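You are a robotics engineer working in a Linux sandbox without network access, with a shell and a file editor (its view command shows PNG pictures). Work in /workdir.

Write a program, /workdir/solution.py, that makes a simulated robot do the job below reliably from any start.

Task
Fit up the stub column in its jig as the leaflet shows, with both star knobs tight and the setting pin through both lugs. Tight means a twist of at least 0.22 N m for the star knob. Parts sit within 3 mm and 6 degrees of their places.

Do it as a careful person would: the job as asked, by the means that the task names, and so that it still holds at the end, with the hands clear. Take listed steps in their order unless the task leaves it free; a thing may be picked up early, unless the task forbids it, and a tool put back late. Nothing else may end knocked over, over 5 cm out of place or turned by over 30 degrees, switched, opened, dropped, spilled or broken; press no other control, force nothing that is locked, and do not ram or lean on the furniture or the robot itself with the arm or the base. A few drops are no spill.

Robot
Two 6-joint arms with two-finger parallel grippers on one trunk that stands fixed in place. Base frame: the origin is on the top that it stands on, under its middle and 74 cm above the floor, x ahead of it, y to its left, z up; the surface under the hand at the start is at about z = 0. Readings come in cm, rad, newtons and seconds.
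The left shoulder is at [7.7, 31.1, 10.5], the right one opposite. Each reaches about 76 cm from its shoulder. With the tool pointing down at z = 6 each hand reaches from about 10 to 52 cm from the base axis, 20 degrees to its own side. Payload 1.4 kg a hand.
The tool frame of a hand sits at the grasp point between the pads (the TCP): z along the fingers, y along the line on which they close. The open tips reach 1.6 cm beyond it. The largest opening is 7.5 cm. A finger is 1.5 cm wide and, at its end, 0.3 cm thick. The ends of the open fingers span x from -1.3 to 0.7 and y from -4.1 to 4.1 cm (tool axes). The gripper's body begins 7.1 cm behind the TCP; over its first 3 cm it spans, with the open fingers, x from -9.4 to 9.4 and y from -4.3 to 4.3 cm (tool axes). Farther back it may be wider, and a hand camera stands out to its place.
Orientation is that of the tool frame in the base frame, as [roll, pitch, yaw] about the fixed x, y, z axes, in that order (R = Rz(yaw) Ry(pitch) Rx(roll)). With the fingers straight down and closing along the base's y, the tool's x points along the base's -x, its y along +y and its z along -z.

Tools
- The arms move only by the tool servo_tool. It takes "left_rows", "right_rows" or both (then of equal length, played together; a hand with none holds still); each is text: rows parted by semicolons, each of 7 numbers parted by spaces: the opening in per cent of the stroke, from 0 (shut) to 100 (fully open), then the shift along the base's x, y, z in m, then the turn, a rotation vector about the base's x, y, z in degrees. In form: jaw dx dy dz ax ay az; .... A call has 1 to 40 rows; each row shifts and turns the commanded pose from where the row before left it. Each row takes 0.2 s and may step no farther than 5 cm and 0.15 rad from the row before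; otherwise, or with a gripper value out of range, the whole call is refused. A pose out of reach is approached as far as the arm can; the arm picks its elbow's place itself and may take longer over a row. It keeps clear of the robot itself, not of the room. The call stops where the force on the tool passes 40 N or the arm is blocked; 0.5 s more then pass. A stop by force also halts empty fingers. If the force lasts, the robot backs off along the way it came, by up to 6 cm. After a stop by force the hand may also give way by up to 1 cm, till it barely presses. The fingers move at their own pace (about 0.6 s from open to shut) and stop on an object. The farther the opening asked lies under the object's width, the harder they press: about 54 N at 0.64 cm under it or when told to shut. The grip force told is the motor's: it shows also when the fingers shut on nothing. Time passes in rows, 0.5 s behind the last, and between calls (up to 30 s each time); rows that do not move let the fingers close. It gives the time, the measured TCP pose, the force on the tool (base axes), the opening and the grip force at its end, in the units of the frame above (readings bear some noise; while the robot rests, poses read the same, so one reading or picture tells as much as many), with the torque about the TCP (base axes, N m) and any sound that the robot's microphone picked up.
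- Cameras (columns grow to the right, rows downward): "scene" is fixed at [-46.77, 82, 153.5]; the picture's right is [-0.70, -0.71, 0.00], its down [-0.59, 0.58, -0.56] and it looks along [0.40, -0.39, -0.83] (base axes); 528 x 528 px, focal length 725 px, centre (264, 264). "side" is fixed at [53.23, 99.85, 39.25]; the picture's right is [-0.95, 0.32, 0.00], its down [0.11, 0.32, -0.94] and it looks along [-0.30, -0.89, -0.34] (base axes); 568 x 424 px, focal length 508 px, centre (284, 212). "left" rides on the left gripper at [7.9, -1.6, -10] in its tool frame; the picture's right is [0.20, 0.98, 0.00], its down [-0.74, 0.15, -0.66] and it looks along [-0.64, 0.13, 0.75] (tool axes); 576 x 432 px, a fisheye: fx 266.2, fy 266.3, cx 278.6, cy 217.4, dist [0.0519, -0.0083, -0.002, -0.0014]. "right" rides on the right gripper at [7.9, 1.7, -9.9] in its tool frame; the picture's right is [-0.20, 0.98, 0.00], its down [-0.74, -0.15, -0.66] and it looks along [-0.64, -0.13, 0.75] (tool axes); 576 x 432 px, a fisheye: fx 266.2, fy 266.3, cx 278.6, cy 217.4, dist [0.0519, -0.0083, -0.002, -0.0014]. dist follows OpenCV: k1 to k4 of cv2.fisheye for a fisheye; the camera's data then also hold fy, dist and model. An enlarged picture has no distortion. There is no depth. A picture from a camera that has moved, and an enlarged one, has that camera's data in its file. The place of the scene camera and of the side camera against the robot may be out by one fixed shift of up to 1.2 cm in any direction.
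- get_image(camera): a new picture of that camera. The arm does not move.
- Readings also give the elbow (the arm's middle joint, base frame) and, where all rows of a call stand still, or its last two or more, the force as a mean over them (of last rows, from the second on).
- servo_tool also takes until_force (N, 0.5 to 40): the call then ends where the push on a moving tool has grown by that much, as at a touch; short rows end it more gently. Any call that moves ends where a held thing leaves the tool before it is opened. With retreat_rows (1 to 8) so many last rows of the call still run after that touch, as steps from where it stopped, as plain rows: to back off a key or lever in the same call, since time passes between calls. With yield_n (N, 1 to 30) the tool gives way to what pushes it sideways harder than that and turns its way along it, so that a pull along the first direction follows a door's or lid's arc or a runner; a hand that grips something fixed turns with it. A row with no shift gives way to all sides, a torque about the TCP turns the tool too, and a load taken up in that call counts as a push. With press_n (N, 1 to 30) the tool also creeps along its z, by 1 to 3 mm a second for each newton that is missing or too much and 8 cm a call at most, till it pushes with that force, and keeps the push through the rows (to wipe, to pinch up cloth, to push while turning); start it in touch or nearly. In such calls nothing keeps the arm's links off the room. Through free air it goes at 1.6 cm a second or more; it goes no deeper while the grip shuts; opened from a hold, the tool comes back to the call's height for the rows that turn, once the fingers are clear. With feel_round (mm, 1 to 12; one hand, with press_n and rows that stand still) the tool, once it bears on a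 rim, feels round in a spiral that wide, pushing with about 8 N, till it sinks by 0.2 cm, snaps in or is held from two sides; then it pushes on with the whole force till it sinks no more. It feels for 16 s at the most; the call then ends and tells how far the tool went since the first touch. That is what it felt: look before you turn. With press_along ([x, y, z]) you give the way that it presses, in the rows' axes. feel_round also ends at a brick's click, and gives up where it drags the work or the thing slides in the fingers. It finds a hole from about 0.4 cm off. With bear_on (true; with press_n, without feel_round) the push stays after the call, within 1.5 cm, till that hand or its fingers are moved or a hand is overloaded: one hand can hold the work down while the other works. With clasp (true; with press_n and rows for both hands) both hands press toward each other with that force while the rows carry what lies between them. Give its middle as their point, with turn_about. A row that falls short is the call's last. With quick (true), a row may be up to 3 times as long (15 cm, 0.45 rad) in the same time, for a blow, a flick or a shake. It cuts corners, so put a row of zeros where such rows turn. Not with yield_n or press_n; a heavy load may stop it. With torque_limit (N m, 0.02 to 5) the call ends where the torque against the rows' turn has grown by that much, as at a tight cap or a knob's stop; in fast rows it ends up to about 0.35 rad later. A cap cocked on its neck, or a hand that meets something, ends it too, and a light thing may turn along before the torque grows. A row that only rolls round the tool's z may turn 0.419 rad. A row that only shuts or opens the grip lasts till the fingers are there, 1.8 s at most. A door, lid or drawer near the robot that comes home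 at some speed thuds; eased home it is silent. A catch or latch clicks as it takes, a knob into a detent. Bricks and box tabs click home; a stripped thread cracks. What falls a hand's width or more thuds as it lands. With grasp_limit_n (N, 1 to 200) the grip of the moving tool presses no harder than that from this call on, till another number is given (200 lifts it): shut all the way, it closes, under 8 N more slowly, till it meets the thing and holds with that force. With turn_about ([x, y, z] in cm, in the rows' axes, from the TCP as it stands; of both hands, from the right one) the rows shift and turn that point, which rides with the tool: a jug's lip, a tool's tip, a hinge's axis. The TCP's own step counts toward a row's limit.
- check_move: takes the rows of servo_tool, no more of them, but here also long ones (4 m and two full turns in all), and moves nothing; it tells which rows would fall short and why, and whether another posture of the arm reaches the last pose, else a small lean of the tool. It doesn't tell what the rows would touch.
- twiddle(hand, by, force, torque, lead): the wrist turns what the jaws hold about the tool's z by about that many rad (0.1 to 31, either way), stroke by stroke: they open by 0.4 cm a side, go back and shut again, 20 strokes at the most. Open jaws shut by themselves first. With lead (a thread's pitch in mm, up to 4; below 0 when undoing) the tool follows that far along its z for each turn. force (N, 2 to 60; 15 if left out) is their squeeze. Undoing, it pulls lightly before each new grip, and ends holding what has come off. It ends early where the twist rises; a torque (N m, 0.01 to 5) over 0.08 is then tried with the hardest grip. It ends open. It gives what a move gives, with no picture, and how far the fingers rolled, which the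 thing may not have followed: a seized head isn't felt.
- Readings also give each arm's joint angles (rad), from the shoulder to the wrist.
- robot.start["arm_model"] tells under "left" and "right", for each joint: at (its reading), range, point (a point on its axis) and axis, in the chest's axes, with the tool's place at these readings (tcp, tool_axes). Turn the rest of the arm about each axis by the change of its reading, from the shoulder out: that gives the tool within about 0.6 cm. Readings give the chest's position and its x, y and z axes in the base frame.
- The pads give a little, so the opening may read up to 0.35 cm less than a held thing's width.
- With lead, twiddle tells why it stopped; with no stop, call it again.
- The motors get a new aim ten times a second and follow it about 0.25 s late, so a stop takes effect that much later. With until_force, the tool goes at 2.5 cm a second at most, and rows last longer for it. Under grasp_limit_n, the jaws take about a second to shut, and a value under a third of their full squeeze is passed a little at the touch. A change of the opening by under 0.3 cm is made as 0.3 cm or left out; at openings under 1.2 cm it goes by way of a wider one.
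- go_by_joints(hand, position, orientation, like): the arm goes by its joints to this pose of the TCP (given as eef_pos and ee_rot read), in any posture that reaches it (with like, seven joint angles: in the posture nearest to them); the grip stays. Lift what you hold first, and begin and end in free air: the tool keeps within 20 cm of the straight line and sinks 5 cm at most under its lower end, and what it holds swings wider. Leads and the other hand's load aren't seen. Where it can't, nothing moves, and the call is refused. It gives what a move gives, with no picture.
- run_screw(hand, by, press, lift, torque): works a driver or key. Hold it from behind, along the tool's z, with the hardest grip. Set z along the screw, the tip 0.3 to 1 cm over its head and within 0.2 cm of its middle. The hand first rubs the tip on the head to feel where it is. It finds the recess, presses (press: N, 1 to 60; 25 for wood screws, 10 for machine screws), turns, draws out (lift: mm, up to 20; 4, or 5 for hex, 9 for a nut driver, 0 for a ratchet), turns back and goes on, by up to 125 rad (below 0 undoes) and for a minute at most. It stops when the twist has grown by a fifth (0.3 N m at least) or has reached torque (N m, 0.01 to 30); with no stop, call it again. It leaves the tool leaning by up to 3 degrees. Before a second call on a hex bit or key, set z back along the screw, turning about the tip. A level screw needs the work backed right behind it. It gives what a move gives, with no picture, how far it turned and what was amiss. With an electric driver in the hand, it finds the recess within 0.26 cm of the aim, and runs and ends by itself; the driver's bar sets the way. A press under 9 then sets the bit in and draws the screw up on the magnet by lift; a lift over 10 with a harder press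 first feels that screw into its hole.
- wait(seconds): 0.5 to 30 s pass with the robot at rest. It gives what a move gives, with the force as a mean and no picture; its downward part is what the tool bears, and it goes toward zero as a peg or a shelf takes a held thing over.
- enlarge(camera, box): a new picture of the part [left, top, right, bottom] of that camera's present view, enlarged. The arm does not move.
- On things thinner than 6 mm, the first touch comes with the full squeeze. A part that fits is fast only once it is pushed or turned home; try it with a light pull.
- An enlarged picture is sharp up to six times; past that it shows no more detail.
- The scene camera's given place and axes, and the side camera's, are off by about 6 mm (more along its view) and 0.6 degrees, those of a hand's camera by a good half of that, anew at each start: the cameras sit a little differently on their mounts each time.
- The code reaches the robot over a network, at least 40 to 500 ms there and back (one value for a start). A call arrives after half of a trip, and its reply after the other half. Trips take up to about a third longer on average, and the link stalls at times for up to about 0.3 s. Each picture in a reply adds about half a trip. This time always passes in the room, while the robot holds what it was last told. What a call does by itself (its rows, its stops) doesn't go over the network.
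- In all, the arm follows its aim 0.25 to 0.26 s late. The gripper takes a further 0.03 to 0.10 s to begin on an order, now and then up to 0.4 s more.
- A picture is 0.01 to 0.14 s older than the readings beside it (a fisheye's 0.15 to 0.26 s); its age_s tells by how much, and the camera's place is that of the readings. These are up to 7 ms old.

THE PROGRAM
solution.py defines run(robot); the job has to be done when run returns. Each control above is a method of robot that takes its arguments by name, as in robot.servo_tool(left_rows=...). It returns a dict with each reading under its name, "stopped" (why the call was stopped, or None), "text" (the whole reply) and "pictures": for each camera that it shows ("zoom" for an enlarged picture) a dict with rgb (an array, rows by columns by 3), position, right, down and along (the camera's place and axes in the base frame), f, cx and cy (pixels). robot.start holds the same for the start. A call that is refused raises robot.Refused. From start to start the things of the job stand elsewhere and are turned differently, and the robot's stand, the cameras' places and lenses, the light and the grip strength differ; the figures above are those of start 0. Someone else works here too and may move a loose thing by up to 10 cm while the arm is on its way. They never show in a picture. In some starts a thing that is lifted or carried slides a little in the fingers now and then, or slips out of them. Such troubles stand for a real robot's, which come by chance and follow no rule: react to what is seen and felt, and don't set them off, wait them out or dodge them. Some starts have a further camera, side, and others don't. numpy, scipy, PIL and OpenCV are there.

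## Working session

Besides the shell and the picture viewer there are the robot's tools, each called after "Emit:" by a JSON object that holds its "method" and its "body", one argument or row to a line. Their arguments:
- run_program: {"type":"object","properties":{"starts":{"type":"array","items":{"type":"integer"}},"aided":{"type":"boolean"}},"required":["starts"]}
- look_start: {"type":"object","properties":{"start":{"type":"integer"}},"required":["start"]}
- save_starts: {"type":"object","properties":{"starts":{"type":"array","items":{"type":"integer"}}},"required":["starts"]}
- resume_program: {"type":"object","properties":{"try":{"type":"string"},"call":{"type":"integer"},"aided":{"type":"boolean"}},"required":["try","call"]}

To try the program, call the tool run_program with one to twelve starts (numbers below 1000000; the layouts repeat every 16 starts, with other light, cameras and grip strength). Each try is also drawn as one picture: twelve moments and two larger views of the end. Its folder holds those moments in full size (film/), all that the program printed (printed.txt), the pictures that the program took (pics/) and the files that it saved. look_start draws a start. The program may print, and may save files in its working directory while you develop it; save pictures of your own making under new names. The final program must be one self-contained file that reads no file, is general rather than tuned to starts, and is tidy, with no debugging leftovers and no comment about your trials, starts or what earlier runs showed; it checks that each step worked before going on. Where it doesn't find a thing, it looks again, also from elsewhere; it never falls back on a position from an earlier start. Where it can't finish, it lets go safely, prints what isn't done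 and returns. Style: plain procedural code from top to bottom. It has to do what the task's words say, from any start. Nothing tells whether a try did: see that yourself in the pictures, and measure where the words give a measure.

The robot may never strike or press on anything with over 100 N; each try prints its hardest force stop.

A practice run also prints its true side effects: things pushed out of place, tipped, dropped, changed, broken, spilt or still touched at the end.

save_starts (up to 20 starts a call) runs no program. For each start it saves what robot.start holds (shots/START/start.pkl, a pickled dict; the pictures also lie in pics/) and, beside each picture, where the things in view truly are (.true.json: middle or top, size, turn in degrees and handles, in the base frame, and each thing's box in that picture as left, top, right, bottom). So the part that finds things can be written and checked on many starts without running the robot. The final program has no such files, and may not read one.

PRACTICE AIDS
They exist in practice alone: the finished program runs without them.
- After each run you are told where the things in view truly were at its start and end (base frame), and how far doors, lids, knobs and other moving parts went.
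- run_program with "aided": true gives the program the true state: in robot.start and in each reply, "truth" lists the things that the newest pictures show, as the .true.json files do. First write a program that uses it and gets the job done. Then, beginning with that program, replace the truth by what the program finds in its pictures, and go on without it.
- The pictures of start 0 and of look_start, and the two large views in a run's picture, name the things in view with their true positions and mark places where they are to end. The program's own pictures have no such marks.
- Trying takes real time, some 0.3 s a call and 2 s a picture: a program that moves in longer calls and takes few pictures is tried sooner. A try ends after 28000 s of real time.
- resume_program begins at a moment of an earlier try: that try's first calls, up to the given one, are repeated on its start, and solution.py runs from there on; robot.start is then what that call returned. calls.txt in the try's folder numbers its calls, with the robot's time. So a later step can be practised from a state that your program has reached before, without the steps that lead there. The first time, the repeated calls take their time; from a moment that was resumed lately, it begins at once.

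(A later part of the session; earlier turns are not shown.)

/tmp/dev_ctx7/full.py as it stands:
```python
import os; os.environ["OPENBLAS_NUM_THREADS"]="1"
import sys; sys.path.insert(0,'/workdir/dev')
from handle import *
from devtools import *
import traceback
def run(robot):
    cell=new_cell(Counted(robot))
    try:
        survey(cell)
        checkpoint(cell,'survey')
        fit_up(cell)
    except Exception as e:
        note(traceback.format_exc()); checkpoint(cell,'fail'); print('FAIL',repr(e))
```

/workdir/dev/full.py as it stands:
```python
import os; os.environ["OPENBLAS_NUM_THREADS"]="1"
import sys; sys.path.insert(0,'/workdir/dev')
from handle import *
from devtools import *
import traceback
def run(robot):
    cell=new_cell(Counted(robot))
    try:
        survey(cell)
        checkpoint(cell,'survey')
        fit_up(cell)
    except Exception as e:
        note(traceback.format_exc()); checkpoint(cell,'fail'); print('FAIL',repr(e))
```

Emit:
{"method": "run_program", "body": {
  "starts": [400,402,404,408,409,410,412,415]
}}

```text
start 400: the program ran to its end; ended at 2490 s after 1481 calls; force stops 0; side effects: none; picture: runs/044_start400/film.png
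truly, at the start (base frame, cm): sole plate middle [29.0, 45.8, 2.3], turned -82.0 degrees; slotted head plate middle [41.8, 47.6, 2.3], turned -82.0 degrees; square post middle [11.2, 50.3, 5.3], turned 179.0 degrees; stiffener gusset middle [21.5, -3.6, 4.7], turned 180.0 degrees; stiffener gusset middle [21.5, -8.6, 4.7], turned 180.0 degrees; stiffener gusset middle [21.5, -13.6, 4.7], turned 180.0 degrees; stiffener gusset middle [21.5, -18.6, 4.7], turned 180.0 degrees; fork lug middle [30.0, -3.6, 3.9], turned 180.0 degrees; fork lug middle [30.0, -8.6, 3.9], turned 180.0 degrees; setting pin middle [30.0, -16.6, 3.4], turned -90.0 degrees; clamp strap middle [15.0, 42.0, 0.5], turned 122.0 degrees; clamp strap middle [54.9, 44.9, 0.5], turned 66.0 degrees; star knob middle [29.2, -26.1, 1.2], turned -121.0 degrees; star knob middle [55.4, -16.1, 1.2], turned -68.0 degrees; plate rest middle [34.2, 46.5, 1.0], turned -82.0 degrees; gusset holder middle [25.7, -11.1, 1.6], turned -90.0 degrees
truly, at the end (base frame, cm): sole plate middle [32.0, 15.0, 2.3], turned -180.0 degrees; slotted head plate middle [32.0, 15.0, 12.3], turned 90.0 degrees; square post middle [32.1, 14.9, 7.3], turned 90.0 degrees; stiffener gusset middle [36.5, 15.0, 5.3], turned 0.0 degrees; stiffener gusset middle [32.0, 19.5, 5.3], turned 91.0 degrees; stiffener gusset middle [32.0, 10.5, 5.3], turned -90.0 degrees; stiffener gusset middle [27.6, 14.9, 5.3], turned -180.0 degrees; fork lug middle [30.4, 15.0, 14.5], turned -90.0 degrees; fork lug middle [33.6, 15.0, 14.5], turned -90.0 degrees; setting pin middle [32.1, 15.0, 15.1], turned -89.0 degrees; clamp strap middle [27.5, 6.0, 3.1], turned -90.0 degrees; clamp strap middle [36.4, 24.0, 3.1], turned -90.0 degrees; star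 knob middle [27.5, 6.0, 4.8], turned -20.0 degrees; star knob middle [36.5, 24.0, 4.8], turned 162.0 degrees; plate rest middle [34.1, 46.5, 1.0], turned -82.0 degrees; gusset holder middle [25.7, -11.1, 1.6], turned -90.0 degrees

start 402: the program ran to its end; ended at 2651 s after 1704 calls; force stops 0; side effects: none; picture: runs/044_start402/film.png
truly, at the start (base frame, cm): sole plate middle [32.9, 51.1, 2.3], turned -95.0 degrees; slotted head plate middle [45.8, 49.9, 2.3], turned -95.0 degrees; square post middle [17.6, 60.9, 5.3], turned -122.0 degrees; stiffener gusset middle [29.0, 3.5, 4.7], turned 147.0 degrees; stiffener gusset middle [26.3, -0.7, 4.7], turned 147.0 degrees; stiffener gusset middle [23.6, -4.9, 4.7], turned 147.0 degrees; stiffener gusset middle [20.9, -9.1, 4.7], turned 147.0 degrees; fork lug middle [36.1, -1.0, 3.9], turned 147.0 degrees; fork lug middle [33.4, -5.3, 3.9], turned 147.0 degrees; setting pin middle [29.1, -12.0, 3.4], turned -123.0 degrees; clamp strap middle [45.3, 77.4, 0.5], turned -50.0 degrees; clamp strap middle [8.4, 49.5, 0.5], turned 149.0 degrees; star knob middle [48.6, 16.7, 1.2], turned -28.0 degrees; star knob middle [59.4, -3.8, 1.2], turned 134.0 degrees; plate rest middle [38.1, 50.6, 1.0], turned -95.0 degrees; stub column leaflet middle [65.2, 26.3, 13.3], turned -91.0 degrees
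truly, at the end (base frame, cm): sole plate middle [32.0, 25.0, 2.3], turned -180.0 degrees; slotted head plate middle [32.0, 25.0, 12.3], turned 90.0 degrees; square post middle [32.1, 25.0, 7.3], turned 90.0 degrees; stiffener gusset middle [32.0, 29.5, 5.3], turned 91.0 degrees; stiffener gusset middle [27.6, 25.0, 5.3], turned -179.0 degrees; stiffener gusset middle [36.5, 25.0, 5.3], turned 1.0 degrees; stiffener gusset middle [32.1, 20.5, 5.3], turned -90.0 degrees; fork lug middle [30.5, 25.1, 14.5], turned -89.0 degrees; fork lug middle [33.6, 25.1, 14.5], turned -90.0 degrees; setting pin middle [32.0, 25.1, 15.1], turned -91.0 degrees; clamp strap middle [27.5, 16.0, 3.1], turned 90.0 degrees; clamp strap middle [36.5, 34.0, 3.1], turned 90.0 degrees; star knob middle [27.5, 16.0, 4.8], turned -141.0 degrees; star knob middle [36.5, 34.0, 4.8], turned -86.0 degrees; plate rest middle [38.1, 50.6, 1.0], turned -95.0 degrees; gusset holder middle [28.5, -5.1, 1.6], turned -123.0 degrees

start 404: the program ran to its end; ended at 3005 s after 1467 calls; force stops 0; side effects: none; picture: runs/044_start404/film.png
truly, at the start (base frame, cm): sole plate middle [24.7, 29.1, 2.3], turned -85.0 degrees; slotted head plate middle [37.6, 30.1, 2.3], turned -85.0 degrees; square post middle [29.1, 43.9, 5.3], turned -44.0 degrees; stiffener gusset middle [29.5, -18.4, 4.7], turned -172.0 degrees; stiffener gusset middle [30.3, -23.3, 4.7], turned -172.0 degrees; stiffener gusset middle [31.0, -28.2, 4.7], turned -172.0 degrees; stiffener gusset middle [31.7, -33.2, 4.7], turned -172.0 degrees; fork lug middle [37.9, -17.1, 3.9], turned -172.0 degrees; fork lug middle [38.6, -22.1, 3.9], turned -172.0 degrees; setting pin middle [39.8, -30.0,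 3.4], turned -82.0 degrees; clamp strap middle [50.4, 47.0, 0.5], turned -68.0 degrees; clamp strap middle [12.1, 48.4, 0.5], turned -131.0 degrees; star knob middle [40.8, 3.8, 1.2], turned -150.0 degrees; star knob middle [20.8, -23.2, 1.2], turned 69.0 degrees; gusset holder middle [34.8, -25.2, 1.6], turned -82.0 degrees; plate rest middle [29.9, 29.5, 1.0], turned -85.0 degrees
truly, at the end (base frame, cm): sole plate middle [27.0, 5.0, 2.3], turned 0.0 degrees; slotted head plate middle [27.0, 5.1, 12.3], turned -90.0 degrees; square post middle [27.0, 5.0, 7.3], turned -90.0 degrees; stiffener gusset middle [27.0, 0.6, 5.3], turned -90.0 degrees; stiffener gusset middle [31.5, 5.0, 5.3], turned 1.0 degrees; stiffener gusset middle [27.0, 9.5, 5.3], turned 90.0 degrees; stiffener gusset middle [22.5, 5.0, 5.3], turned 180.0 degrees; fork lug middle [25.3, 5.1, 14.5], turned -90.0 degrees; fork lug middle [28.5, 5.0, 14.5], turned -90.0 degrees; setting pin middle [26.9, 5.1, 15.1], turned -91.0 degrees; clamp strap middle [31.4, 14.0, 3.1], turned -91.0 degrees; clamp strap middle [22.4, -4.0, 3.1], turned 90.0 degrees; star knob middle [22.5, -4.0, 4.8], turned -81.0 degrees; star knob middle [31.5, 14.0, 4.8], turned -17.0 degrees; gusset holder middle [34.8, -25.2, 1.6], turned -82.0 degrees; stub column leaflet middle [58.2, 11.7, 13.3], turned -90.0 degrees

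start 408: the program ran to its end; ended at 2384 s after 1456 calls; force stops 0; side effects: none; picture: runs/044_start408/film.png
truly, at the start (base frame, cm): sole plate middle [33.1, 40.3, 2.3], turned -93.0 degrees; slotted head plate middle [46.1, 39.6, 2.3], turned -93.0 degrees; square post middle [13.9, 47.8, 5.3], turned -38.0 degrees; stiffener gusset middle [25.3, -6.2, 4.7], turned 165.0 degrees; stiffener gusset middle [24.0, -11.0, 4.7], turned 165.0 degrees; stiffener gusset middle [22.7, -15.8, 4.7], turned 165.0 degrees; stiffener gusset middle [21.4, -20.7, 4.7], turned 165.0 degrees; fork lug middle [33.4, -8.3, 3.9], turned 165.0 degrees; fork lug middle [32.1, -13.2, 3.9], turned 165.0 degrees; setting pin middle [30.1, -20.9, 3.4], turned -105.0 degrees; clamp strap middle [22.8, 62.2, 0.5], turned -65.0 degrees; clamp strap middle [44.5, 55.7, 0.5], turned 30.0 degrees; star knob middle [47.3, 5.1, 1.2], turned -92.0 degrees; star knob middle [55.1, -23.4, 1.2], turned -156.0 degrees; plate rest middle [38.4, 40.0, 1.0], turned -93.0 degrees; gusset holder middle [27.4, -14.5, 1.6], turned -105.0 degrees
truly, at the end (base frame, cm): sole plate middle [32.0, 15.0, 2.3], turned 180.0 degrees; slotted head plate middle [32.0, 15.1, 12.3], turned 90.0 degrees; square post middle [32.1, 15.0, 7.3], turned -90.0 degrees; stiffener gusset middle [36.5, 15.0, 5.3], turned 0.0 degrees; stiffener gusset middle [32.0, 19.4, 5.3], turned 91.0 degrees; stiffener gusset middle [27.5, 15.0, 5.3], turned -179.0 degrees; stiffener gusset middle [32.0, 10.5, 5.3], turned -90.0 degrees; fork lug middle [30.4, 15.1, 14.5], turned -90.0 degrees; fork lug middle [33.6, 15.1, 14.5], turned -90.0 degrees; setting pin middle [32.1, 15.1, 15.1],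 turned -91.0 degrees; clamp strap middle [27.5, 6.0, 3.1], turned 90.0 degrees; clamp strap middle [36.5, 23.9, 3.1], turned -90.0 degrees; star knob middle [36.5, 24.0, 4.8], turned -139.0 degrees; star knob middle [27.5, 6.0, 4.8], turned -36.0 degrees; plate rest middle [38.4, 40.0, 1.0], turned -93.0 degrees; gusset holder middle [27.4, -14.5, 1.6], turned -105.0 degrees

start 409: the program ran to its end; ended at 2312 s after 1464 calls; force stops 0; side effects: none; picture: runs/044_start409/film.png
truly, at the start (base frame, cm): sole plate middle [33.4, 41.2, 2.3], turned -82.0 degrees; slotted head plate middle [46.2, 43.1, 2.3], turned -82.0 degrees; square post middle [40.4, 64.0, 5.3], turned -56.0 degrees; stiffener gusset middle [24.9, -6.9, 4.7], turned 164.0 degrees; stiffener gusset middle [23.5, -11.7, 4.7], turned 164.0 degrees; stiffener gusset middle [22.2, -16.5, 4.7], turned 164.0 degrees; stiffener gusset middle [20.8, -21.3, 4.7], turned 164.0 degrees; fork lug middle [33.0, -9.1, 3.9], turned 164.0 degrees; fork lug middle [31.7, -14.0, 3.9], turned 164.0 degrees; setting pin middle [29.5, -21.7, 3.4], turned -106.0 degrees; clamp strap middle [30.2, 60.3, 0.5], turned 87.0 degrees; clamp strap middle [10.6, 50.4, 0.5], turned -157.0 degrees; star knob middle [17.5, 2.8, 1.2], turned 118.0 degrees; star knob middle [51.1, -18.7, 1.2], turned -126.0 degrees; plate rest middle [38.6, 42.0, 1.0], turned -82.0 degrees; gusset holder middle [26.9, -15.2, 1.6], turned -106.0 degrees
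truly, at the end (base frame, cm): sole plate middle [32.0, 15.0, 2.3], turned 180.0 degrees; slotted head plate middle [32.0, 15.1, 12.3], turned 89.0 degrees; square post middle [31.9, 15.0, 7.3], turned -90.0 degrees; stiffener gusset middle [36.4, 15.0, 5.3], turned 1.0 degrees; stiffener gusset middle [31.9, 19.4, 5.3], turned 90.0 degrees; stiffener gusset middle [27.5, 15.0, 5.3], turned -179.0 degrees; stiffener gusset middle [32.0, 10.5, 5.3], turned -91.0 degrees; fork lug middle [30.3, 15.1, 14.5], turned -90.0 degrees; fork lug middle [33.5, 15.1, 14.5], turned -91.0 degrees; setting pin middle [32.0, 15.1, 15.1], turned -92.0 degrees; clamp strap middle [27.5, 5.9, 3.1], turned -90.0 degrees; clamp strap middle [36.6, 24.0, 3.1], turned 90.0 degrees; star knob middle [36.5, 24.0, 4.8], turned -157.0 degrees; star knob middle [27.5, 6.0, 4.8], turned -143.0 degrees; plate rest middle [38.6, 42.0, 1.0], turned -82.0 degrees; gusset holder middle [26.9, -15.2, 1.6], turned -106.0 degrees

start 410: the program ran to its end; ended at 3065 s after 1664 calls; force stops 0; side effects: none; picture: runs/044_start410/film.png
truly, at the start (base frame, cm): sole plate middle [24.3, 35.6, 2.3], turned -113.0 degrees; slotted head plate middle [36.3, 30.6, 2.3], turned -113.0 degrees; square post middle [48.4, 29.5, 5.3], turned 12.0 degrees; stiffener gusset middle [27.9, -18.6, 4.7], turned -150.0 degrees; stiffener gusset middle [30.5, -23.0, 4.7], turned -150.0 degrees; stiffener gusset middle [33.0, -27.3, 4.7], turned -150.0 degrees; stiffener gusset middle [35.5, -31.6, 4.7], turned -150.0 degrees; fork lug middle [35.2, -14.4, 3.9], turned -150.0 degrees; fork lug middle [37.8, -18.7, 3.9], turned -150.0 degrees; setting pin middle [41.8, -25.6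, 3.4], turned -60.0 degrees; clamp strap middle [28.5, 54.2, 0.5], turned -100.0 degrees; clamp strap middle [42.1, 58.8, 0.5], turned -51.0 degrees; star knob middle [9.7, 4.2, 1.2], turned 174.0 degrees; star knob middle [16.9, -26.1, 1.2], turned 119.0 degrees; gusset holder middle [35.3, -23.0, 1.6], turned -60.0 degrees; plate rest middle [29.1, 33.6, 1.0], turned -113.0 degrees
truly, at the end (base frame, cm): sole plate middle [32.0, 5.0, 2.3], turned 90.0 degrees; slotted head plate middle [32.0, 5.1, 12.3], turned 90.0 degrees; square post middle [32.0, 5.1, 7.3], turned -90.0 degrees; stiffener gusset middle [27.5, 5.1, 5.3], turned 180.0 degrees; stiffener gusset middle [36.5, 5.1, 5.3], turned 0.0 degrees; stiffener gusset middle [32.0, 9.5, 5.3], turned 91.0 degrees; stiffener gusset middle [32.0, 0.5, 5.3], turned -90.0 degrees; fork lug middle [33.7, 5.2, 14.5], turned -90.0 degrees; fork lug middle [30.5, 5.1, 14.5], turned -90.0 degrees; setting pin middle [32.0, 5.2, 15.1], turned -89.0 degrees; clamp strap middle [27.5, -4.0, 3.1], turned 90.0 degrees; clamp strap middle [36.5, 14.1, 3.1], turned 90.0 degrees; star knob middle [27.5, -4.0, 4.8], turned -90.0 degrees; star knob middle [36.5, 14.0, 4.8], turned -91.0 degrees; plate rest middle [29.1, 33.6, 1.0], turned -113.0 degrees; gusset holder middle [35.3, -23.0, 1.6], turned -60.0 degrees

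start 412: the program ran to its end; ended at 2536 s after 1668 calls; force stops 0; side effects: none; picture: runs/044_start412/film.png
truly, at the start (base frame, cm): sole plate middle [31.5, 20.2, 2.3], turned -85.0 degrees; slotted head plate middle [44.5, 21.5, 2.3], turned -85.0 degrees; square post middle [38.4, 43.7, 5.3], turned -4.0 degrees; stiffener gusset middle [24.9, -23.9, 4.7], turned -180.0 degrees; stiffener gusset middle [24.9, -28.9, 4.7], turned -180.0 degrees; stiffener gusset middle [24.9, -33.9, 4.7], turned -180.0 degrees; stiffener gusset middle [25.0, -38.9, 4.7], turned -180.0 degrees; fork lug middle [33.4, -23.9, 3.9], turned -180.0 degrees; fork lug middle [33.4, -28.9, 3.9], turned -180.0 degrees; setting pin middle [33.4, -36.9, 3.4], turned -90.0 degrees; clamp strap middle [15.5, 18.7, 0.5], turned 129.0 degrees; clamp strap middle [23.0, 45.9, 0.5], turned 76.0 degrees; star knob middle [14.9, -3.4, 1.2], turned -141.0 degrees; star knob middle [42.0, -52.0, 1.2], turned 39.0 degrees; plate rest middle [36.7, 20.7, 1.0], turned -85.0 degrees; gusset holder middle [29.1, -31.4, 1.6], turned -90.0 degrees
truly, at the end (base frame, cm): sole plate middle [32.0, -5.0, 2.3], turned -90.0 degrees; slotted head plate middle [32.0, -5.0, 12.3], turned -90.0 degrees; square post middle [32.0, -5.0, 7.3], turned -90.0 degrees; stiffener gusset middle [32.0, -0.5, 5.3], turned 90.0 degrees; stiffener gusset middle [36.5, -5.0, 5.3], turned 0.0 degrees; stiffener gusset middle [27.5, -5.0, 5.3], turned -179.0 degrees; stiffener gusset middle [32.0, -9.5, 5.3], turned -90.0 degrees; fork lug middle [30.4, -5.0, 14.5], turned -90.0 degrees; fork lug middle [33.6, -5.0, 14.5], turned -90.0 degrees; setting pin middle [32.0, -5.0, 15.1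], turned -89.0 degrees; clamp strap middle [36.6, 4.0, 3.1], turned 90.0 degrees; clamp strap middle [27.5, -14.0, 3.1], turned -90.0 degrees; star knob middle [36.5, 4.0, 4.8], turned -29.0 degrees; star knob middle [27.5, -14.0, 4.8], turned 91.0 degrees; gusset holder middle [29.1, -31.4, 1.6], turned -90.0 degrees; stub column leaflet middle [53.0, -14.0, 13.3], turned -96.0 degrees

start 415: the program ran to its end; ended at 2437 s after 1513 calls; force stops 0; side effects: none; picture: runs/044_start415/film.png
truly, at the start (base frame, cm): sole plate middle [26.5, 39.7, 2.3], turned -90.0 degrees; slotted head plate middle [39.5, 39.6, 2.3], turned -90.0 degrees; square post middle [56.7, 53.1, 5.3], turned -98.0 degrees; stiffener gusset middle [38.3, -7.2, 4.7], turned 150.0 degrees; stiffener gusset middle [35.8, -11.6, 4.7], turned 150.0 degrees; stiffener gusset middle [33.3, -15.9, 4.7], turned 150.0 degrees; stiffener gusset middle [30.8, -20.2, 4.7], turned 150.0 degrees; fork lug middle [45.6, -11.5, 3.9], turned 150.0 degrees; fork lug middle [43.1, -15.8, 3.9], turned 150.0 degrees; setting pin middle [39.1, -22.7, 3.4], turned -120.0 degrees; clamp strap middle [11.1, 48.0, 0.5], turned -112.0 degrees; clamp strap middle [33.1, 64.7, 0.5], turned -115.0 degrees; star knob middle [45.3, 11.6, 1.2], turned 75.0 degrees; star knob middle [19.4, -14.6, 1.2], turned 102.0 degrees; plate rest middle [31.8, 39.7, 1.0], turned -90.0 degrees; gusset holder middle [38.1, -15.8, 1.6], turned -120.0 degrees
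truly, at the end (base frame, cm): sole plate middle [32.0, 15.0, 2.3], turned 180.0 degrees; slotted head plate middle [32.1, 15.0, 12.3], turned 90.0 degrees; square post middle [32.1, 15.0, 7.3], turned -90.0 degrees; stiffener gusset middle [32.0, 19.4, 5.3], turned 90.0 degrees; stiffener gusset middle [36.5, 15.0, 5.3], turned 0.0 degrees; stiffener gusset middle [27.6, 15.0, 5.3], turned -179.0 degrees; stiffener gusset middle [32.0, 10.5, 5.3], turned -90.0 degrees; fork lug middle [30.5, 15.1, 14.5], turned -90.0 degrees; fork lug middle [33.7, 15.1, 14.5], turned -90.0 degrees; setting pin middle [32.2, 15.1, 15.1], turned -90.0 degrees; clamp strap middle [36.6, 24.0, 3.1], turned 90.0 degrees; clamp strap middle [27.5, 5.9, 3.1], turned 90.0 degrees; star knob middle [27.5, 6.0, 4.8], turned -33.0 degrees; star knob middle [36.5, 24.0, 4.8], turned 99.0 degrees; plate rest middle [31.8, 39.7, 1.0], turned -90.0 degrees; stub column leaflet middle [64.4, 5.3, 13.3], turned -85.0 degrees
```

```bash
cd /workdir; dev/T 044
```

```text
044_start400 MB 433 retries 2 slid 2 stops 2 hunts 0 drag 0 meet 0 picks 16 touch 2 torque 0.55 0.59  | 0.79 0.23 0.08 -0.00 -0.09 3.17
044_start402 MB 410 retries 3 slid 6 stops 2 hunts 0 drag 0 meet 0 picks 19 touch 2 torque 0.62 0.55  | 0.73 0.13 0.03 0.01 0.03 3.17
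      2 the left hand does not get to the strap 2 None 
044_start404 MB 428 retries 0 slid 0 stops 2 hunts 0 drag 0 meet 0 picks 17 touch 2 torque 0.53 0.53  | 0.83 0.06 0.06 0.00 0.00 3.18
044_start408 MB 433 retries 3 slid 0 stops 2 hunts 0 drag 0 meet 0 picks 15 touch 1 torque 0.56 0.58  | 0.80 0.10 0.01 0.03 -0.03 3.17
044_start409 MB 435 retries 2 slid 1 stops 2 hunts 0 drag 0 meet 0 picks 15 touch 2 torque 0.61 0.59  | 0.71 0.03 0.48 0.02 0.02 3.15
044_start410 MB 436 retries 4 slid 2 stops 2 hunts 0 drag 0 meet 0 picks 17 touch 1 torque 0.59 0.6  | 0.81 0.01 0.05 0.05 0.02 3.15
044_start412 MB 433 retries 3 slid 0 stops 2 hunts 0 drag 0 meet 0 picks 18 touch 2 torque 0.63 0.53  | 0.69 0.22 0.43 0.00 -0.04 3.14
044_start415 MB 426 retries 3 slid 3 stops 2 hunts 0 drag 0 meet 0 picks 15 touch 2 torque 0.54 0.58  | 0.83 0.25 0.04 0.01 -0.04 3.18
```

View /workdir/runs/044_start404/film.png

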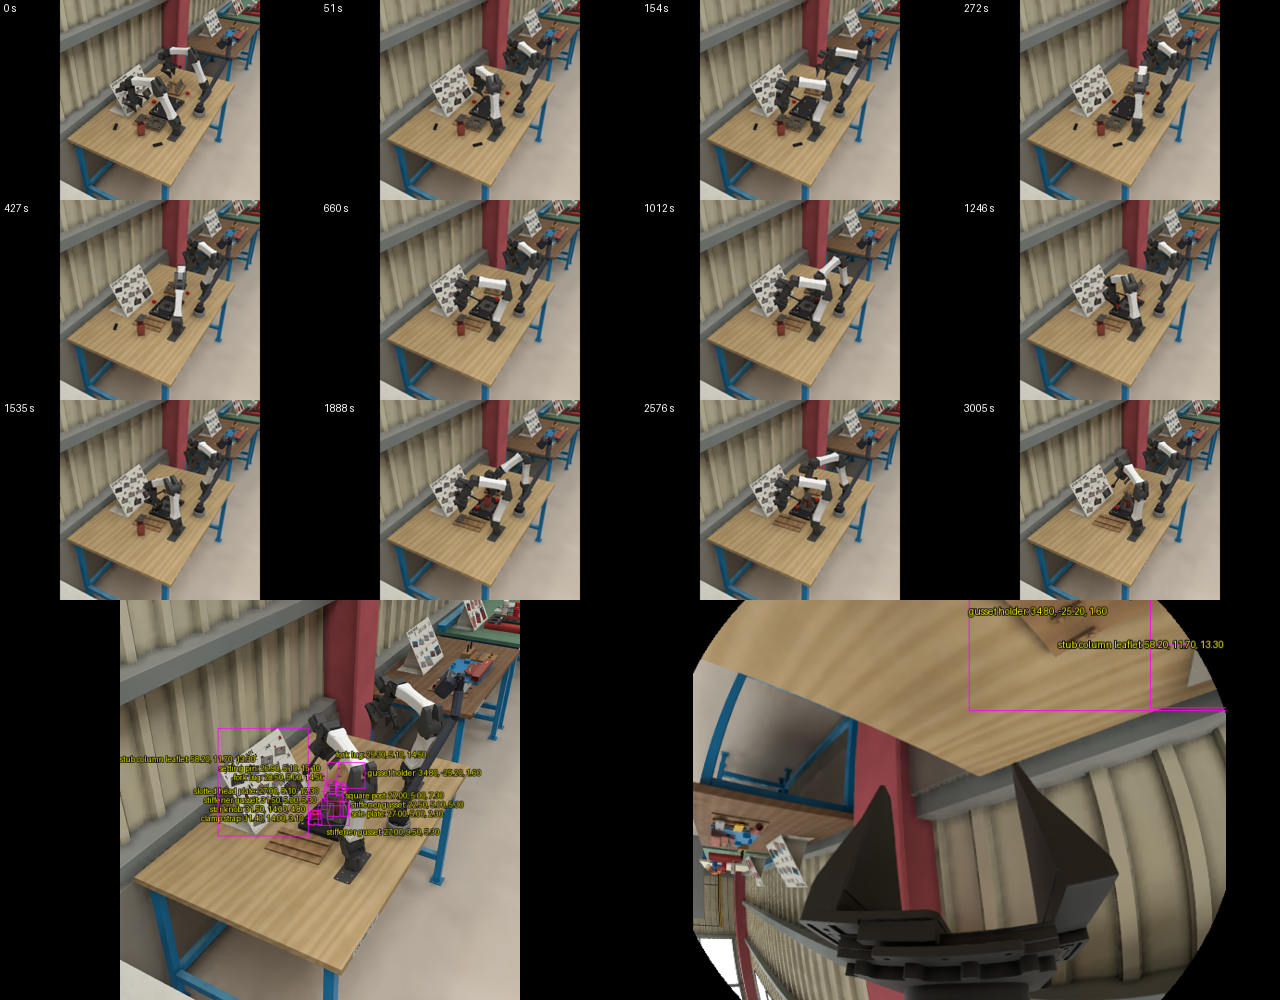

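```bash
cd /workdir; python dev/build.py; grep -n '^# ---' final.py; sed -n 1,270p final.py
```

```text
[] 2504 lines; longest 181
21:# ---------------------------------------------------------------- poses (cm, degrees)
71:# ---------------------------------------------------------------- cameras
107:# ---------------------------------------------------------------- solids
205:# ---------------------------------------------------------------- the arms
272:# ---------------------------------------------------------------- fitting edges of known shapes to pictures
489:# ---------------------------------------------------------------- the shapes of things
607:# ---------------------------------------------------------------- keeping clear
790:# ---------------------------------------------------------------- moving
916:# ---------------------------------------------------------------- looking
1011:# ---------------------------------------------------------------- finding things on the bench
1173:# ---------------------------------------------------------------- choosing hands and grips
1501:# ---------------------------------------------------------------- close looks
1682:# ---------------------------------------------------------------- the first look round
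1739:# ---------------------------------------------------------------- finding a lost thing
1936:# ---------------------------------------------------------------- picking up
2022:# ---------------------------------------------------------------- setting down
2183:# ---------------------------------------------------------------- the knobs
2270:# ---------------------------------------------------------------- the pin
2369:# ---------------------------------------------------------------- the job
"""Fits up the stub column: sole, straps, star knobs, post, gussets, head, lugs and setting pin.

The hand cameras find each thing by fitting its known edges to their pictures. The same fits calibrate the arms
on the jig, guide every grip and every seating, and check each step. Lengths are in cm and angles in degrees,
but for joint angles and twists, which are in rad.
"""
import contextlib
import itertools
import os

os.environ['OPENBLAS_NUM_THREADS'] = '1'

import cv2
import numpy as np
from scipy.optimize import least_squares
from scipy.spatial.transform import Rotation

cv2.setNumThreads(1)


# ---------------------------------------------------------------- poses (cm, degrees)

def pose(position=(0, 0, 0), rotation=None):
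    M = np.eye(4)
    M[:3, 3] = position
    if rotation is not None:
        M[:3, :3] = rotation
    return M


def shift(x=0.0, y=0.0, z=0.0):
    return pose((x, y, z))


def turn(axis, degrees):
    return pose(rotation=Rotation.from_euler(axis, degrees, degrees=True).as_matrix())


def flat(x, y, z, yaw):
    return shift(x, y, z) @ turn('z', yaw)


def inverse(M):
    return pose(-M[:3, :3].T @ M[:3, 3], M[:3, :3].T)


def apply(M, points):
    return np.asarray(points, float) @ M[:3, :3].T + M[:3, 3]


def from_twist(v):
    return pose(v[:3], Rotation.from_rotvec(v[3:]).as_matrix())


def to_twist(M):
    return np.r_[M[:3, 3], Rotation.from_matrix(M[:3, :3]).as_rotvec()]


def yaw_of(M):
    return np.degrees(np.arctan2(M[1, 0], M[0, 0]))


def wrap(angle, period=360.0):
    return (angle + period / 2) % period - period / 2


def unit(v):
    return v / (np.linalg.norm(v, axis=-1, keepdims=True) + 1e-12)


# ---------------------------------------------------------------- cameras

def camera_pose(picture):
    u, _, vt = np.linalg.svd(np.array([picture['right'], picture['down'], picture['along']], float).T)
    return pose(picture['position'], u @ vt)


def project(picture, P):
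    """Pixels of points given in the camera's own frame."""
    if 'dist' not in picture:
        return picture['f'] * P[..., :2] / np.maximum(P[..., 2:], 1e-3) + (picture['cx'], picture['cy'])
    r = np.hypot(P[..., 0], P[..., 1]) + 1e-9
    angle = np.minimum(np.arctan2(r, P[..., 2]), 1.5)
    k, a = picture['dist'], angle * angle
    scale = angle * (1 + a * (k[0] + a * (k[1] + a * (k[2] + a * k[3])))) / r
    return P[..., :2] * scale[..., None] * (picture['f'], picture['fy']) + (picture['cx'], picture['cy'])


def sight(picture, pixels):
    """Unit rays of pixels, in the camera's own frame."""
    xy = (np.asarray(pixels, float) - (picture['cx'], picture['cy'])) / (picture['f'], picture.get('fy', picture['f']))
    if 'dist' not in picture:
        return unit(np.concatenate([xy, np.ones_like(xy[..., :1])], -1))
    r = np.linalg.norm(xy, axis=-1, keepdims=True) + 1e-9
    angle, k = r.copy(), picture['dist']
    for _ in range(8):
        a = angle * angle
        angle = r / (1 + a * (k[0] + a * (k[1] + a * (k[2] + a * k[3]))))
    return np.concatenate([xy / r * np.sin(angle), np.cos(angle)], -1)


def on_level(picture, camera, pixels, z):
    d = sight(picture, pixels) @ camera[:3, :3].T
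    return camera[:3, 3] + d * ((z - camera[2, 3]) / np.minimum(d[..., 2], -1e-3))[..., None]


# ---------------------------------------------------------------- solids

def solid(faces):
    """A mesh from plane faces; each is a list of loops, the outer one anticlockwise from outside."""
    triangles, owner, normals, sides = [], [], [], {}
    for loops in faces:
        outer = np.array(loops[0], float)
        normal = unit(np.cross(outer, np.roll(outer, -1, 0)).sum(0))
        for loop in loops:
            loop = np.array(loop, float)
            for i in range(1, len(loop) - 1):
                triangles.append(loop[[0, i, i + 1]])
                owner.append(len(normals))
            for a, b in zip(loop, np.roll(loop, -1, 0)):
                key = frozenset((tuple(a.round(6)), tuple(b.round(6))))
                sides.setdefault(key, [a, b]).append(normal)
        normals.append(normal)
    edges = np.array([s for s in sides.values() if len(s) == 4])
    return {'triangles': np.array(triangles), 'owner': np.array(owner), 'normals': np.array(normals)[owner],
            'edges': edges[:, :2], 'beside': edges[:, 2:]}


def anticlockwise(outline):
    p = np.array(outline, float)
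    q = np.roll(p, -1, 0)
    return p if (p[:, 0] * q[:, 1] - p[:, 1] * q[:, 0]).sum() > 0 else p[::-1]


def prism(outline, z0, z1, holes=()):
    loops = [anticlockwise(outline)] + [anticlockwise(h)[::-1] for h in holes]
    faces = [[[(x, y, z1) for x, y in loop] for loop in loops], [[(x, y, z0) for x, y in loop[::-1]] for loop in loops]]
    for loop in loops:
        for a, b in zip(loop, np.roll(loop, -1, 0)):
            faces.append([[(*a, z0), (*b, z0), (*b, z1), (*a, z1)]])
    return solid(faces)


def loft(rings):
    """A solid through rings of points, each anticlockwise about the way to the next."""
    faces = [[rings[0][::-1]], [rings[-1]]]
    for low, high in zip(rings, rings[1:]):
        for i in range(len(low)):
            faces.append([[low[i - 1], low[i], high[i], high[i - 1]]])
    return solid(faces)


def circle(x, y, radius, n=20):
    a = np.arange(n) * 2 * np.pi / n
    return np.c_[x + radius * np.cos(a), y + radius * np.sin(a)]


def oblong(x, y, length, width, chamfer=0.0):
    a, b, c = length / 2, width / 2, chamfer
    if not c:
        return np.array([(-a, -b), (a, -b), (a, b), (-a, b)]) + (x, y)
    return np.array([(c - a, -b), (a - c, -b), (a, c - b), (a, b - c), (a - c, b), (c - a, b), (-a, b - c), (-a, c - b)]) + (x, y)


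def lathe(x, y, profile, n=20):
    return loft([[(*p, z) for p in circle(x, y, radius, n)] for radius, z in profile])


def moved(mesh, M):
    R = M[:3, :3].T
    return dict(mesh, triangles=apply(M, mesh['triangles']), edges=apply(M, mesh['edges']),
                normals=mesh['normals'] @ R, beside=mesh['beside'] @ R)


def joined(meshes):
    first = np.cumsum([0] + [m['owner'][-1] + 1 for m in meshes])
    whole = {key: np.concatenate([m[key] for m in meshes]) for key in ('triangles', 'normals', 'edges', 'beside')}
    return dict(whole, owner=np.concatenate([m['owner'] + n for m, n in zip(meshes, first)]))


def hidden(points, mesh, eye, slack=0.04):
    """Which points the mesh hides from the eye; all three are in one frame."""
    corners = mesh['triangles'] - eye
    depth = np.einsum('ij,ij->i', corners[:, 0], mesh['normals'])
    front = depth < 0
    covered = np.zeros(len(points), bool)
    if not front.any() or not len(points):
        return covered
    corners, normals, depth = corners[front], mesh['normals'][front], depth[front]
    distance = np.linalg.norm(points - eye, axis=1)
    rays = (points - eye) / distance[:, None]
    spokes = unit(corners.reshape(-1, 3))
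    middle = unit(spokes.mean(0))
    cone = (spokes @ middle).min()
    near = np.flatnonzero(rays @ middle >= (cone if cone > 0 else -1))
    rays = rays[near] + (1.1e-6, 2.3e-6, 0.7e-6)
    above = sum((rays @ np.cross(corners[:, i - 1], corners[:, i]).T > 0).astype(np.int8) for i in range(3))
    starts = np.flatnonzero(np.diff(mesh['owner'][front], prepend=-1))
    winding = np.add.reduceat((above == 0).astype(np.int8) - (above == 3), starts, axis=1)
    reach = depth[starts] / np.minimum(rays @ normals[starts].T, -1e-9)
    covered[near] = ((winding != 0) & (reach < distance[near, None] - slack)).any(1)
    return covered


# ---------------------------------------------------------------- the arms

SIDE = {'left': 1.0, 'right': -1.0}
DOWN = pose(rotation=np.diag([-1.0, 1.0, -1.0]))
UPPER_ARM, FOREARM, WRIST = 26.4, (24.5, 6.0), 7.4
DRAWN = {hand: {'foot': np.array([6, 30 * side, 10.5]), 'pads': np.array([-4.4, 0, -16.63])} for hand, side in SIDE.items()}
PARKED = {hand: np.array([0.5 * side, -0.35, 1.75, 1.2, 0, 0]) for hand, side in SIDE.items()}
LOWEST = np.array([-2.5, -1.536, 0.035, -1.536, -1.536, -2.06])
HIGHEST = np.array([2.5, 2.059, 3.054, 1.536, 1.536, 2.06])


def spin(axis, angle):
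    i, j = (axis + 1) % 3, (axis + 2) % 3
    M = np.zeros(np.shape(angle) + (4, 4))
    M[..., axis, axis] = M[..., 3, 3] = 1
    M[..., i, i] = M[..., j, j] = np.cos(angle)
    M[..., j, i] = np.sin(angle)
    M[..., i, j] = -M[..., j, i]
    return M


def links(arm, q):
    """The frames of the six joints and of the tool, for one set of angles or for many."""
    frames = [pose(arm['foot']) @ spin(2, q[..., 0])]
    frames.append(frames[-1] @ shift(2) @ spin(1, q[..., 1]))
    frames.append(frames[-1] @ shift(z=UPPER_ARM) @ spin(1, q[..., 2] - np.pi / 2))
    frames.append(frames[-1] @ shift(FOREARM[0], 0, FOREARM[1]) @ spin(1, q[..., 3] - np.pi / 2))
    frames.append(frames[-1] @ shift(z=-WRIST) @ spin(0, q[..., 4]))
    frames.append(frames[-1] @ spin(2, q[..., 5]))
    return frames + [frames[-1] @ pose(arm['pads']) @ DOWN]


def jacobian(arm, q):
    frames = links(arm, q)
    axes = np.array([frame[:3, axis] for frame, axis in zip(frames, (2, 1, 1, 1, 0, 2))])
    levers = frames[-1][:3, 3] - np.array([frame[:3, 3] for frame in frames[:6]])
    return np.vstack([np.cross(axes, levers).T, axes.T])


def joints_for(arm, tool):
    """The joint angles for a tool pose, limits aside; None beyond the arm's length."""
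    wrist = tool @ DOWN @ pose(-arm['pads'])
    x, y, z = wrist[:3, 3] - arm['foot']
    yaw = np.arctan2(y, x)
    R = spin(2, -yaw)[:3, :3] @ wrist[:3, :3]
    pitch = np.arctan2(R[0, 2], R[2, 2])
    r, z = np.hypot(x, y) - 2 + WRIST * np.sin(pitch), z + WRIST * np.cos(pitch)
    forearm = np.hypot(*FOREARM)
    cosine = (r * r + z * z - UPPER_ARM ** 2 - forearm ** 2) / (2 * UPPER_ARM * forearm)
    if abs(cosine) > 1:
        return None
    bend = np.arccos(cosine)
    shoulder = np.arctan2(r, z) - np.arctan2(forearm * np.sin(bend), UPPER_ARM + forearm * cosine)
    elbow = bend + np.arctan2(FOREARM[1], FOREARM[0])
    return np.array([yaw, shoulder, elbow, pitch + np.pi - shoulder - elbow,
                     -np.arcsin(np.clip(R[1, 2], -1, 1)), np.arctan2(R[1, 0], R[1, 1])])


def aimed(position, heading, lean=0.0):
    """A tool pose whose camera looks toward the heading; the fingers lean forward from straight down."""
    return flat(*position, heading) @ turn('y', -lean) @ DOWN


def tool_read(reply, hand):
    return pose(reply[hand + '_eef_pos'], Rotation.from_euler('xyz', reply[hand + '_ee_rot']).as_matrix())
```

```bash
cd /workdir; sed -n 270,550p final.py
```

```text
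# ---------------------------------------------------------------- fitting edges of known shapes to pictures
# A scene maps names to nodes. A node stands at a pose in its parent's frame and may be moved by the fit;
# its doubt is a 6 x 6 root of the covariance of that pose.

ROUNDING = 0.012


def doubt(x=0.0, y=0.0, z=0.0, roll=0.0, pitch=0.0, yaw=0.0):
    return np.diag([x, y, z, *np.radians([roll, pitch, yaw])])


def node(parent, at, mesh=None, root=None, traced=True):
    return {'parent': parent, 'at': at, 'mesh': mesh, 'root': root, 'traced': traced, 'u': np.zeros(6)}


def lineage(scene, name):
    return [] if name is None else [name] + lineage(scene, scene[name]['parent'])


def local(n):
    return n['at'] if n['root'] is None else n['at'] @ from_twist(n['root'] @ n['u'])


def placed(scene, name):
    return np.eye(4) if name is None else placed(scene, scene[name]['parent']) @ local(scene[name])


def gradients(picture, blur):
    """Colour gradients of the picture, in units of what counts as a clear edge."""
    store = picture.setdefault('gradients', {})
    if blur not in store:
        image = cv2.GaussianBlur(16 * np.sqrt(picture['rgb'].astype(np.float32) + 6), (0, 0), blur)
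        gx, gy = cv2.Sobel(image, -1, 1, 0), cv2.Sobel(image, -1, 0, 1)
        grain = np.median(np.linalg.norm(gx[::5, ::5], axis=2))
        clear = max(3.5 * grain, 36 / (blur + 0.5))
        store[blur] = gx / clear, gy / clear
    return store[blur]


def in_picture(picture, pixels, border=3):
    height, width = picture['rgb'].shape[:2]
    inside = ((pixels > border) & (pixels < (width - border, height - border))).all(-1)
    if 'dist' in picture:
        inside &= np.linalg.norm(pixels - (picture['cx'], picture['cy']), axis=-1) < 1.03 * picture['f']
    return inside


def edge_points(picture, mesh, M, spacing):
    """Points along the mesh's edges that face the camera, with their ways, in the mesh's frame, and their edges' numbers."""
    edges, beside = mesh['edges'], mesh['beside']
    facing = np.einsum('ijk,ik->ij', beside, inverse(M)[:3, 3] - edges.mean(1)) > 0
    sharp = np.einsum('ij,ij->i', beside[:, 0], beside[:, 1]) < 0.8
    edges = edges[np.where(sharp, facing.any(1), facing[:, 0] != facing[:, 1])]
    ends = unit(apply(M, edges))
    length = picture['f'] * np.linalg.norm(ends[:, 1] - ends[:, 0], axis=1) / spacing
    marks = np.arange(0.5, length.sum())
    which = np.searchsorted(np.cumsum(length), marks)
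    part = (np.cumsum(length)[which] - marks) / length[which]
    way = edges[which, 1] - edges[which, 0]
    points = edges[which, 0] + way * part[:, None]
    seen = apply(M, points)
    keep = (seen[:, 2] > 1) & in_picture(picture, project(picture, seen))
    return points[keep], unit(way[keep]), which[keep]


def outline(scene, picture, camera, spacing):
    """The edge points that the camera should see: owner, place in the owner's frame, pixel and normal."""
    to_camera = inverse(placed(scene, camera))
    frames = {name: to_camera @ placed(scene, name) for name, n in scene.items() if n['mesh'] is not None}
    owner, edge, own, points, ways = [], [], [], [], []
    for name, M in frames.items():
        if scene[name]['traced']:
            P, way, which = edge_points(picture, scene[name]['mesh'], M, spacing)
            owner += [name] * len(P)
            edge += list(which)
            own.append(P)
            points.append(apply(M, P))
            ways.append(way @ M[:3, :3].T)
    owner, own, points, ways = np.array(owner, str), np.vstack(own), np.vstack(points), np.vstack(ways)
    keep = np.ones(len(points), bool)
    for name, M in frames.items():
        back = inverse(M)
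        keep[keep] = ~hidden(apply(back, points[keep]), scene[name]['mesh'], back[:3, 3])
    pixels = project(picture, points[keep])
    along = unit(project(picture, points[keep] + 0.01 * ways[keep]) - pixels)
    return {'owner': owner[keep], 'edge': np.array(edge)[keep], 'own': own[keep], 'points': points[keep], 'pixels': pixels,
            'normals': np.c_[-along[:, 1], along[:, 0]]}


def edges_near(picture, pixels, normals, radius):
    """Offsets along each normal, and strengths, of the best few edges that run the right way."""
    gx, gy = gradients(picture, 0.8 if radius < 8 else 1.4)
    steps = np.arange(-radius - 1, radius + 2)
    along = np.c_[normals[:, 1], -normals[:, 0]]
    across_sum = along_sum = 0
    for aside in (-1.5, 0, 1.5):
        at = (pixels[:, None] + normals[:, None] * steps[:, None] + along[:, None] * aside - 0.5).astype(np.float32)
        x, y = (cv2.remap(g, at[..., 0], at[..., 1], cv2.INTER_LINEAR) for g in (gx, gy))
        across_sum = across_sum + x * normals[:, :1, None] + y * normals[:, 1:, None]
        along_sum = along_sum + x * along[:, :1, None] + y * along[:, 1:, None]
    g = np.linalg.norm(across_sum, axis=2) / 3
    clean = g - np.linalg.norm(along_sum, axis=2) / 2
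    before, here, after = g[:, :-2], g[:, 1:-1], g[:, 2:]
    strength = np.where((here >= after) & (here > before) & (clean[:, 1:-1] > 0.25), clean[:, 1:-1], 0)
    offsets = steps[1:-1] + 0.5 * (before - after) / np.minimum(before - 2 * here + after, -1e-6)
    best = np.argsort(-strength, axis=1)[:, :4]
    strength = np.take_along_axis(strength, best, 1)
    return np.take_along_axis(offsets, best, 1).clip(-99, 99), strength / np.sqrt(1 + strength ** 2)


def fit(scene, views, radii, spacing=5):
    """Moves the doubtful nodes onto the edges in the views, each a picture and its camera's node."""
    free = [name for name, n in scene.items() if n['root'] is not None]
    for radius in radii:
        found = []
        for picture, camera in views:
            seen = outline(scene, picture, camera, spacing)
            if len(seen['own']):
                found.append((picture, camera, seen, *edges_near(picture, seen['pixels'], seen['normals'], radius)))
        for width in radius * np.array([0.6, 0.45, 0.33, 0.25]):
            H = np.eye(6 * len(free))
            b = -np.concatenate([scene[name]['u'] for name in free])
            poses = {name: placed(scene, name) for name in scene}
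            support = {}
            for picture, camera, seen, offsets, strengths in found:
                to_camera = inverse(poses[camera])
                for name in np.unique(seen['owner']):
                    rows = seen['owner'] == name
                    P, normals = apply(to_camera @ poses[name], seen['own'][rows]), seen['normals'][rows]
                    pixels = project(picture, P)
                    slope = np.stack([((project(picture, P + step) - pixels) * normals).sum(1) for step in 1e-3 * np.eye(3)], 1) * 1e3
                    misses = offsets[rows] - ((pixels - seen['pixels'][rows]) * normals).sum(1)[:, None]
                    likely = strengths[rows] * np.exp(-0.5 * (misses / width) ** 2)
                    pick = np.arange(len(P)), likely.argmax(1)
                    weight = likely[pick] / (likely[pick] + 0.25) / max(width, 1.0) ** 2
                    carriers, eyes = lineage(scene, name), lineage(scene, camera)
                    J = np.zeros((len(P), len(b)))
                    for k, other in enumerate(free):
                        sign = (other in carriers) - (other in eyes)
                        if sign:
                            M = to_camera @ poses[other]
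                            pull = slope @ M[:3, :3]
                            J[:, 6 * k:6 * k + 6] = sign * np.c_[pull, np.cross(apply(inverse(M), P), pull)] @ scene[other]['root']
                    # The points of one edge share an error, as edges are a little rounded.
                    terms = np.c_[J, misses[pick]]
                    starts = np.flatnonzero(np.diff(seen['edge'][rows], prepend=-1))
                    sums = np.add.reduceat(terms * weight[:, None], starts)
                    blunt = (ROUNDING * np.linalg.norm(slope, axis=1, keepdims=True)) ** 2
                    shared = np.add.reduceat(weight, starts) + 1 / blunt[starts, 0]
                    products = terms.T @ (terms * weight[:, None]) - sums.T @ (sums / shared[:, None])
                    H += products[:-1, :-1]
                    b += products[:-1, -1]
                    matched = (strengths[rows] * np.exp(-0.5 * misses ** 2 / (1 + blunt))).max(1).sum()
                    support[name] = support.get(name, 0) + np.array([matched, len(P)])
            for name, step in zip(free, np.linalg.solve(H, b).reshape(-1, 6)):
                scene[name]['u'] = scene[name]['u'] + step
    covariance = np.linalg.inv(H)
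    for k, name in enumerate(free):
        root = scene[name]['root']
        scene[name]['covariance'] = root @ covariance[6 * k:6 * k + 6, 6 * k:6 * k + 6] @ root.T
    for name, n in scene.items():
        n['matched'], n['expected'] = support.get(name, (0.0, 0.0))


def edge_maps(picture, blur):
    """For each of eight directions, how near each pixel is to an edge across that direction, from 0 to 255."""
    if 'maps' not in picture:
        gx, gy = gradients(picture, 0.8)
        xx, xy, yy = (gx * gx).sum(2), (gx * gy).sum(2), (gy * gy).sum(2)
        picture['maps'] = []
        for angle in np.arange(8) * np.pi / 8:
            c, s = np.float32(np.cos(angle)), np.float32(np.sin(angle))
            across = np.maximum(c * c * xx + 2 * c * s * xy + s * s * yy, 0)
            strength = np.maximum(np.sqrt(across) - 1.5 * np.sqrt(np.maximum(xx + yy - across, 0)) - 0.2, 0)
            picture['maps'].append((255 * strength / (1 + strength)).astype(np.uint8))
    reach = np.ones((2 * int(blur / 2) + 1,) * 2, np.uint8)
    maps = np.array([cv2.GaussianBlur(cv2.dilate(m, reach), (0, 0), blur) for m in picture['maps']])
    maps[:, [0, -1]] = maps[:, :, [0, -1]] = 0
    return maps


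def search(scene, name, picture, camera, blurs=(6, 4, 2.5, 1.5, 1), count=1500):
    """Tries many poses of one node within its doubt and moves it to the one that meets most edges."""
    n = scene[name]
    seen = outline(scene, picture, camera, 4)
    is_eye = name in lineage(scene, camera)
    rows = np.flatnonzero([(name in lineage(scene, owner)) != is_eye for owner in seen['owner']])
    if len(rows) < 8:
        return
    rows = rows[np.linspace(0, len(rows) - 1, min(len(rows), 260)).astype(int)]
    bins = np.round(np.arctan2(seen['normals'][rows, 1], seen['normals'][rows, 0]) / (np.pi / 8)).astype(int) % 8
    to_camera = inverse(placed(scene, camera))
    rest = to_camera @ placed(scene, n['parent']) @ n['at']
    now = to_camera @ placed(scene, name)
    own = apply(inverse(rest if is_eye else now), seen['points'][rows])
    height, width = picture['rgb'].shape[:2]
    rng = np.random.default_rng(0)
    used = np.abs(n['root']).sum(0) > 0
    tries = np.vstack([n['u'], rng.normal(size=(2 * count, 6)) * used])
    for blur in blurs:
        maps = edge_maps(picture, blur)
        for _ in range(2):
            twists = tries @ n['root'].T
            R = Rotation.from_rotvec(twists[:, 3:]).as_matrix()
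            if is_eye:
                P = apply(now, (own - twists[:, None, :3]) @ R)
            else:
                P = apply(rest, own @ R.transpose(0, 2, 1) + twists[:, None, :3])
            pixels = project(picture, P).astype(int)
            score = maps[bins, pixels[..., 1].clip(0, height - 1), pixels[..., 0].clip(0, width - 1)].mean(1) / 255
            order = np.argsort(0.002 * (tries ** 2).sum(1) - score)
            best = tries[order[:max(count // 25, 12)]]
            first, second, third = (best[rng.integers(len(best), size=count)] for _ in range(3))
            tries = np.vstack([best, first + rng.uniform(0.1, 0.7, (count, 1)) * (second - third)])
    n['u'] = best[0]


# ---------------------------------------------------------------- the shapes of things
# Each thing's frame lies on the face that it rests on. Blocks are what the arms keep clear of.

BOTH = (-1, 1)
UPRIGHT = turn('x', 90)
BOARD = turn('y', -32)


def jig_mesh():
    solids = [prism(oblong(0, 0, 19, 30, 0.4), 0, 2, [circle(a * 7.8, y, 0.8, 14) for a in BOTH for y in range(-10, 11, 5)])]
    for a in BOTH:
        solids += [lathe(a * 4.8, -a * 4.8, [(0.65, 2), (0.65, 2.9), (0.3, 3.72)], 14),
                   lathe(a * 4.5, a * 9, [(0.5, 2), (0.5, 4.62)], 14),
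                   prism(oblong(a * 4.5, a * 12.1, 3.55, 1.8), 2, 2.58)]
        for b in BOTH:
            solids += [prism(oblong(a * 4.5 + b * 1.565, a * 12.1, 0.4, 1.55), 2.58, 3.2),
                       prism(circle(a * 8.1, b * 13.6, 0.5, 14), 2, 2.03)]
    return joined(solids)


def holder_mesh():
    slots = [oblong(-4.25, 7.5 - 5 * k, 2.1, 0.7) for k in range(4)] + [oblong(4.25, 7.5 - 5 * k, 2.5, 0.7) for k in range(2)]
    solids = [prism(oblong(0, 0, 15.5, 20), 0, 2, slots)]
    for a in BOTH:
        solids.append(prism(oblong(4.25 + a * 2.3, -5.5, 0.8, 4), 2, 2.8))
        solids += [prism(oblong(4.25 + a * 2.3, -5.5 + b * 1.06, 0.8, 0.58), 2.8, 3.2) for b in BOTH]
    return joined(solids)


def rest_mesh():
    return joined([prism(oblong(0, 0, 15, 23.5), 0, 0.8)] + [prism(oblong(a * 3.05, 0, 1, 22.5), 0.8, 2) for a in BOTH])


def sole_mesh():
    holes = [oblong(0, 0, 5.1, 5.1)] + [circle(a * 4.8, b * 4.8, 0.705, 16) for a in BOTH for b in BOTH]
    holes += [oblong(a * 4.5, 0, 2, 0.66) for a in BOTH] + [oblong(0, a * 4.5, 0.66, 2) for a in BOTH]
    return prism(oblong(0, 0, 13, 13, 0.2), 0, 0.6, holes)


def head_mesh():
    holes = [oblong(a * 2.35, 0, 0.4, 2.1) for a in BOTH] + [oblong(0, a * 1.6, 2.4, 0.66) for a in BOTH]
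    return prism(oblong(0, 0, 9.4, 5.6, 0.2), 0, 0.6, holes)


def post_mesh():
    tube = prism(oblong(0, 0, 5, 5, 0.2), 0, 10, [oblong(0, 0, 4.4, 4.4, 0.1)])
    return joined([tube] + [prism(oblong(a * 2.35, 0, 0.3, 2), 10, 10.6) for a in BOTH])


def knob_mesh():
    angle = np.arange(36) * np.pi / 18
    radius = 1.8 + 0.2 * np.cos(6 * angle)
    star = np.c_[radius * np.cos(angle), radius * np.sin(angle)]
    return joined([prism(star, 0.87, 2.4, [circle(0, 0, 0.55)]), lathe(0, 0, [(1.15, 0), (1.15, 0.87)], 24)])


def tabbed(profile, tab, holes=()):
    """An upright plate whose profile begins and ends on its foot, with a tab below."""
    half = [(tab / 2 - 0.05, -0.56), (tab / 2, -0.42), (tab / 2, 0)]
    under = [(-x, z) for x, z in half[::-1]] + half
    return moved(prism(under + profile, -0.29, 0.29, holes), UPRIGHT)
```

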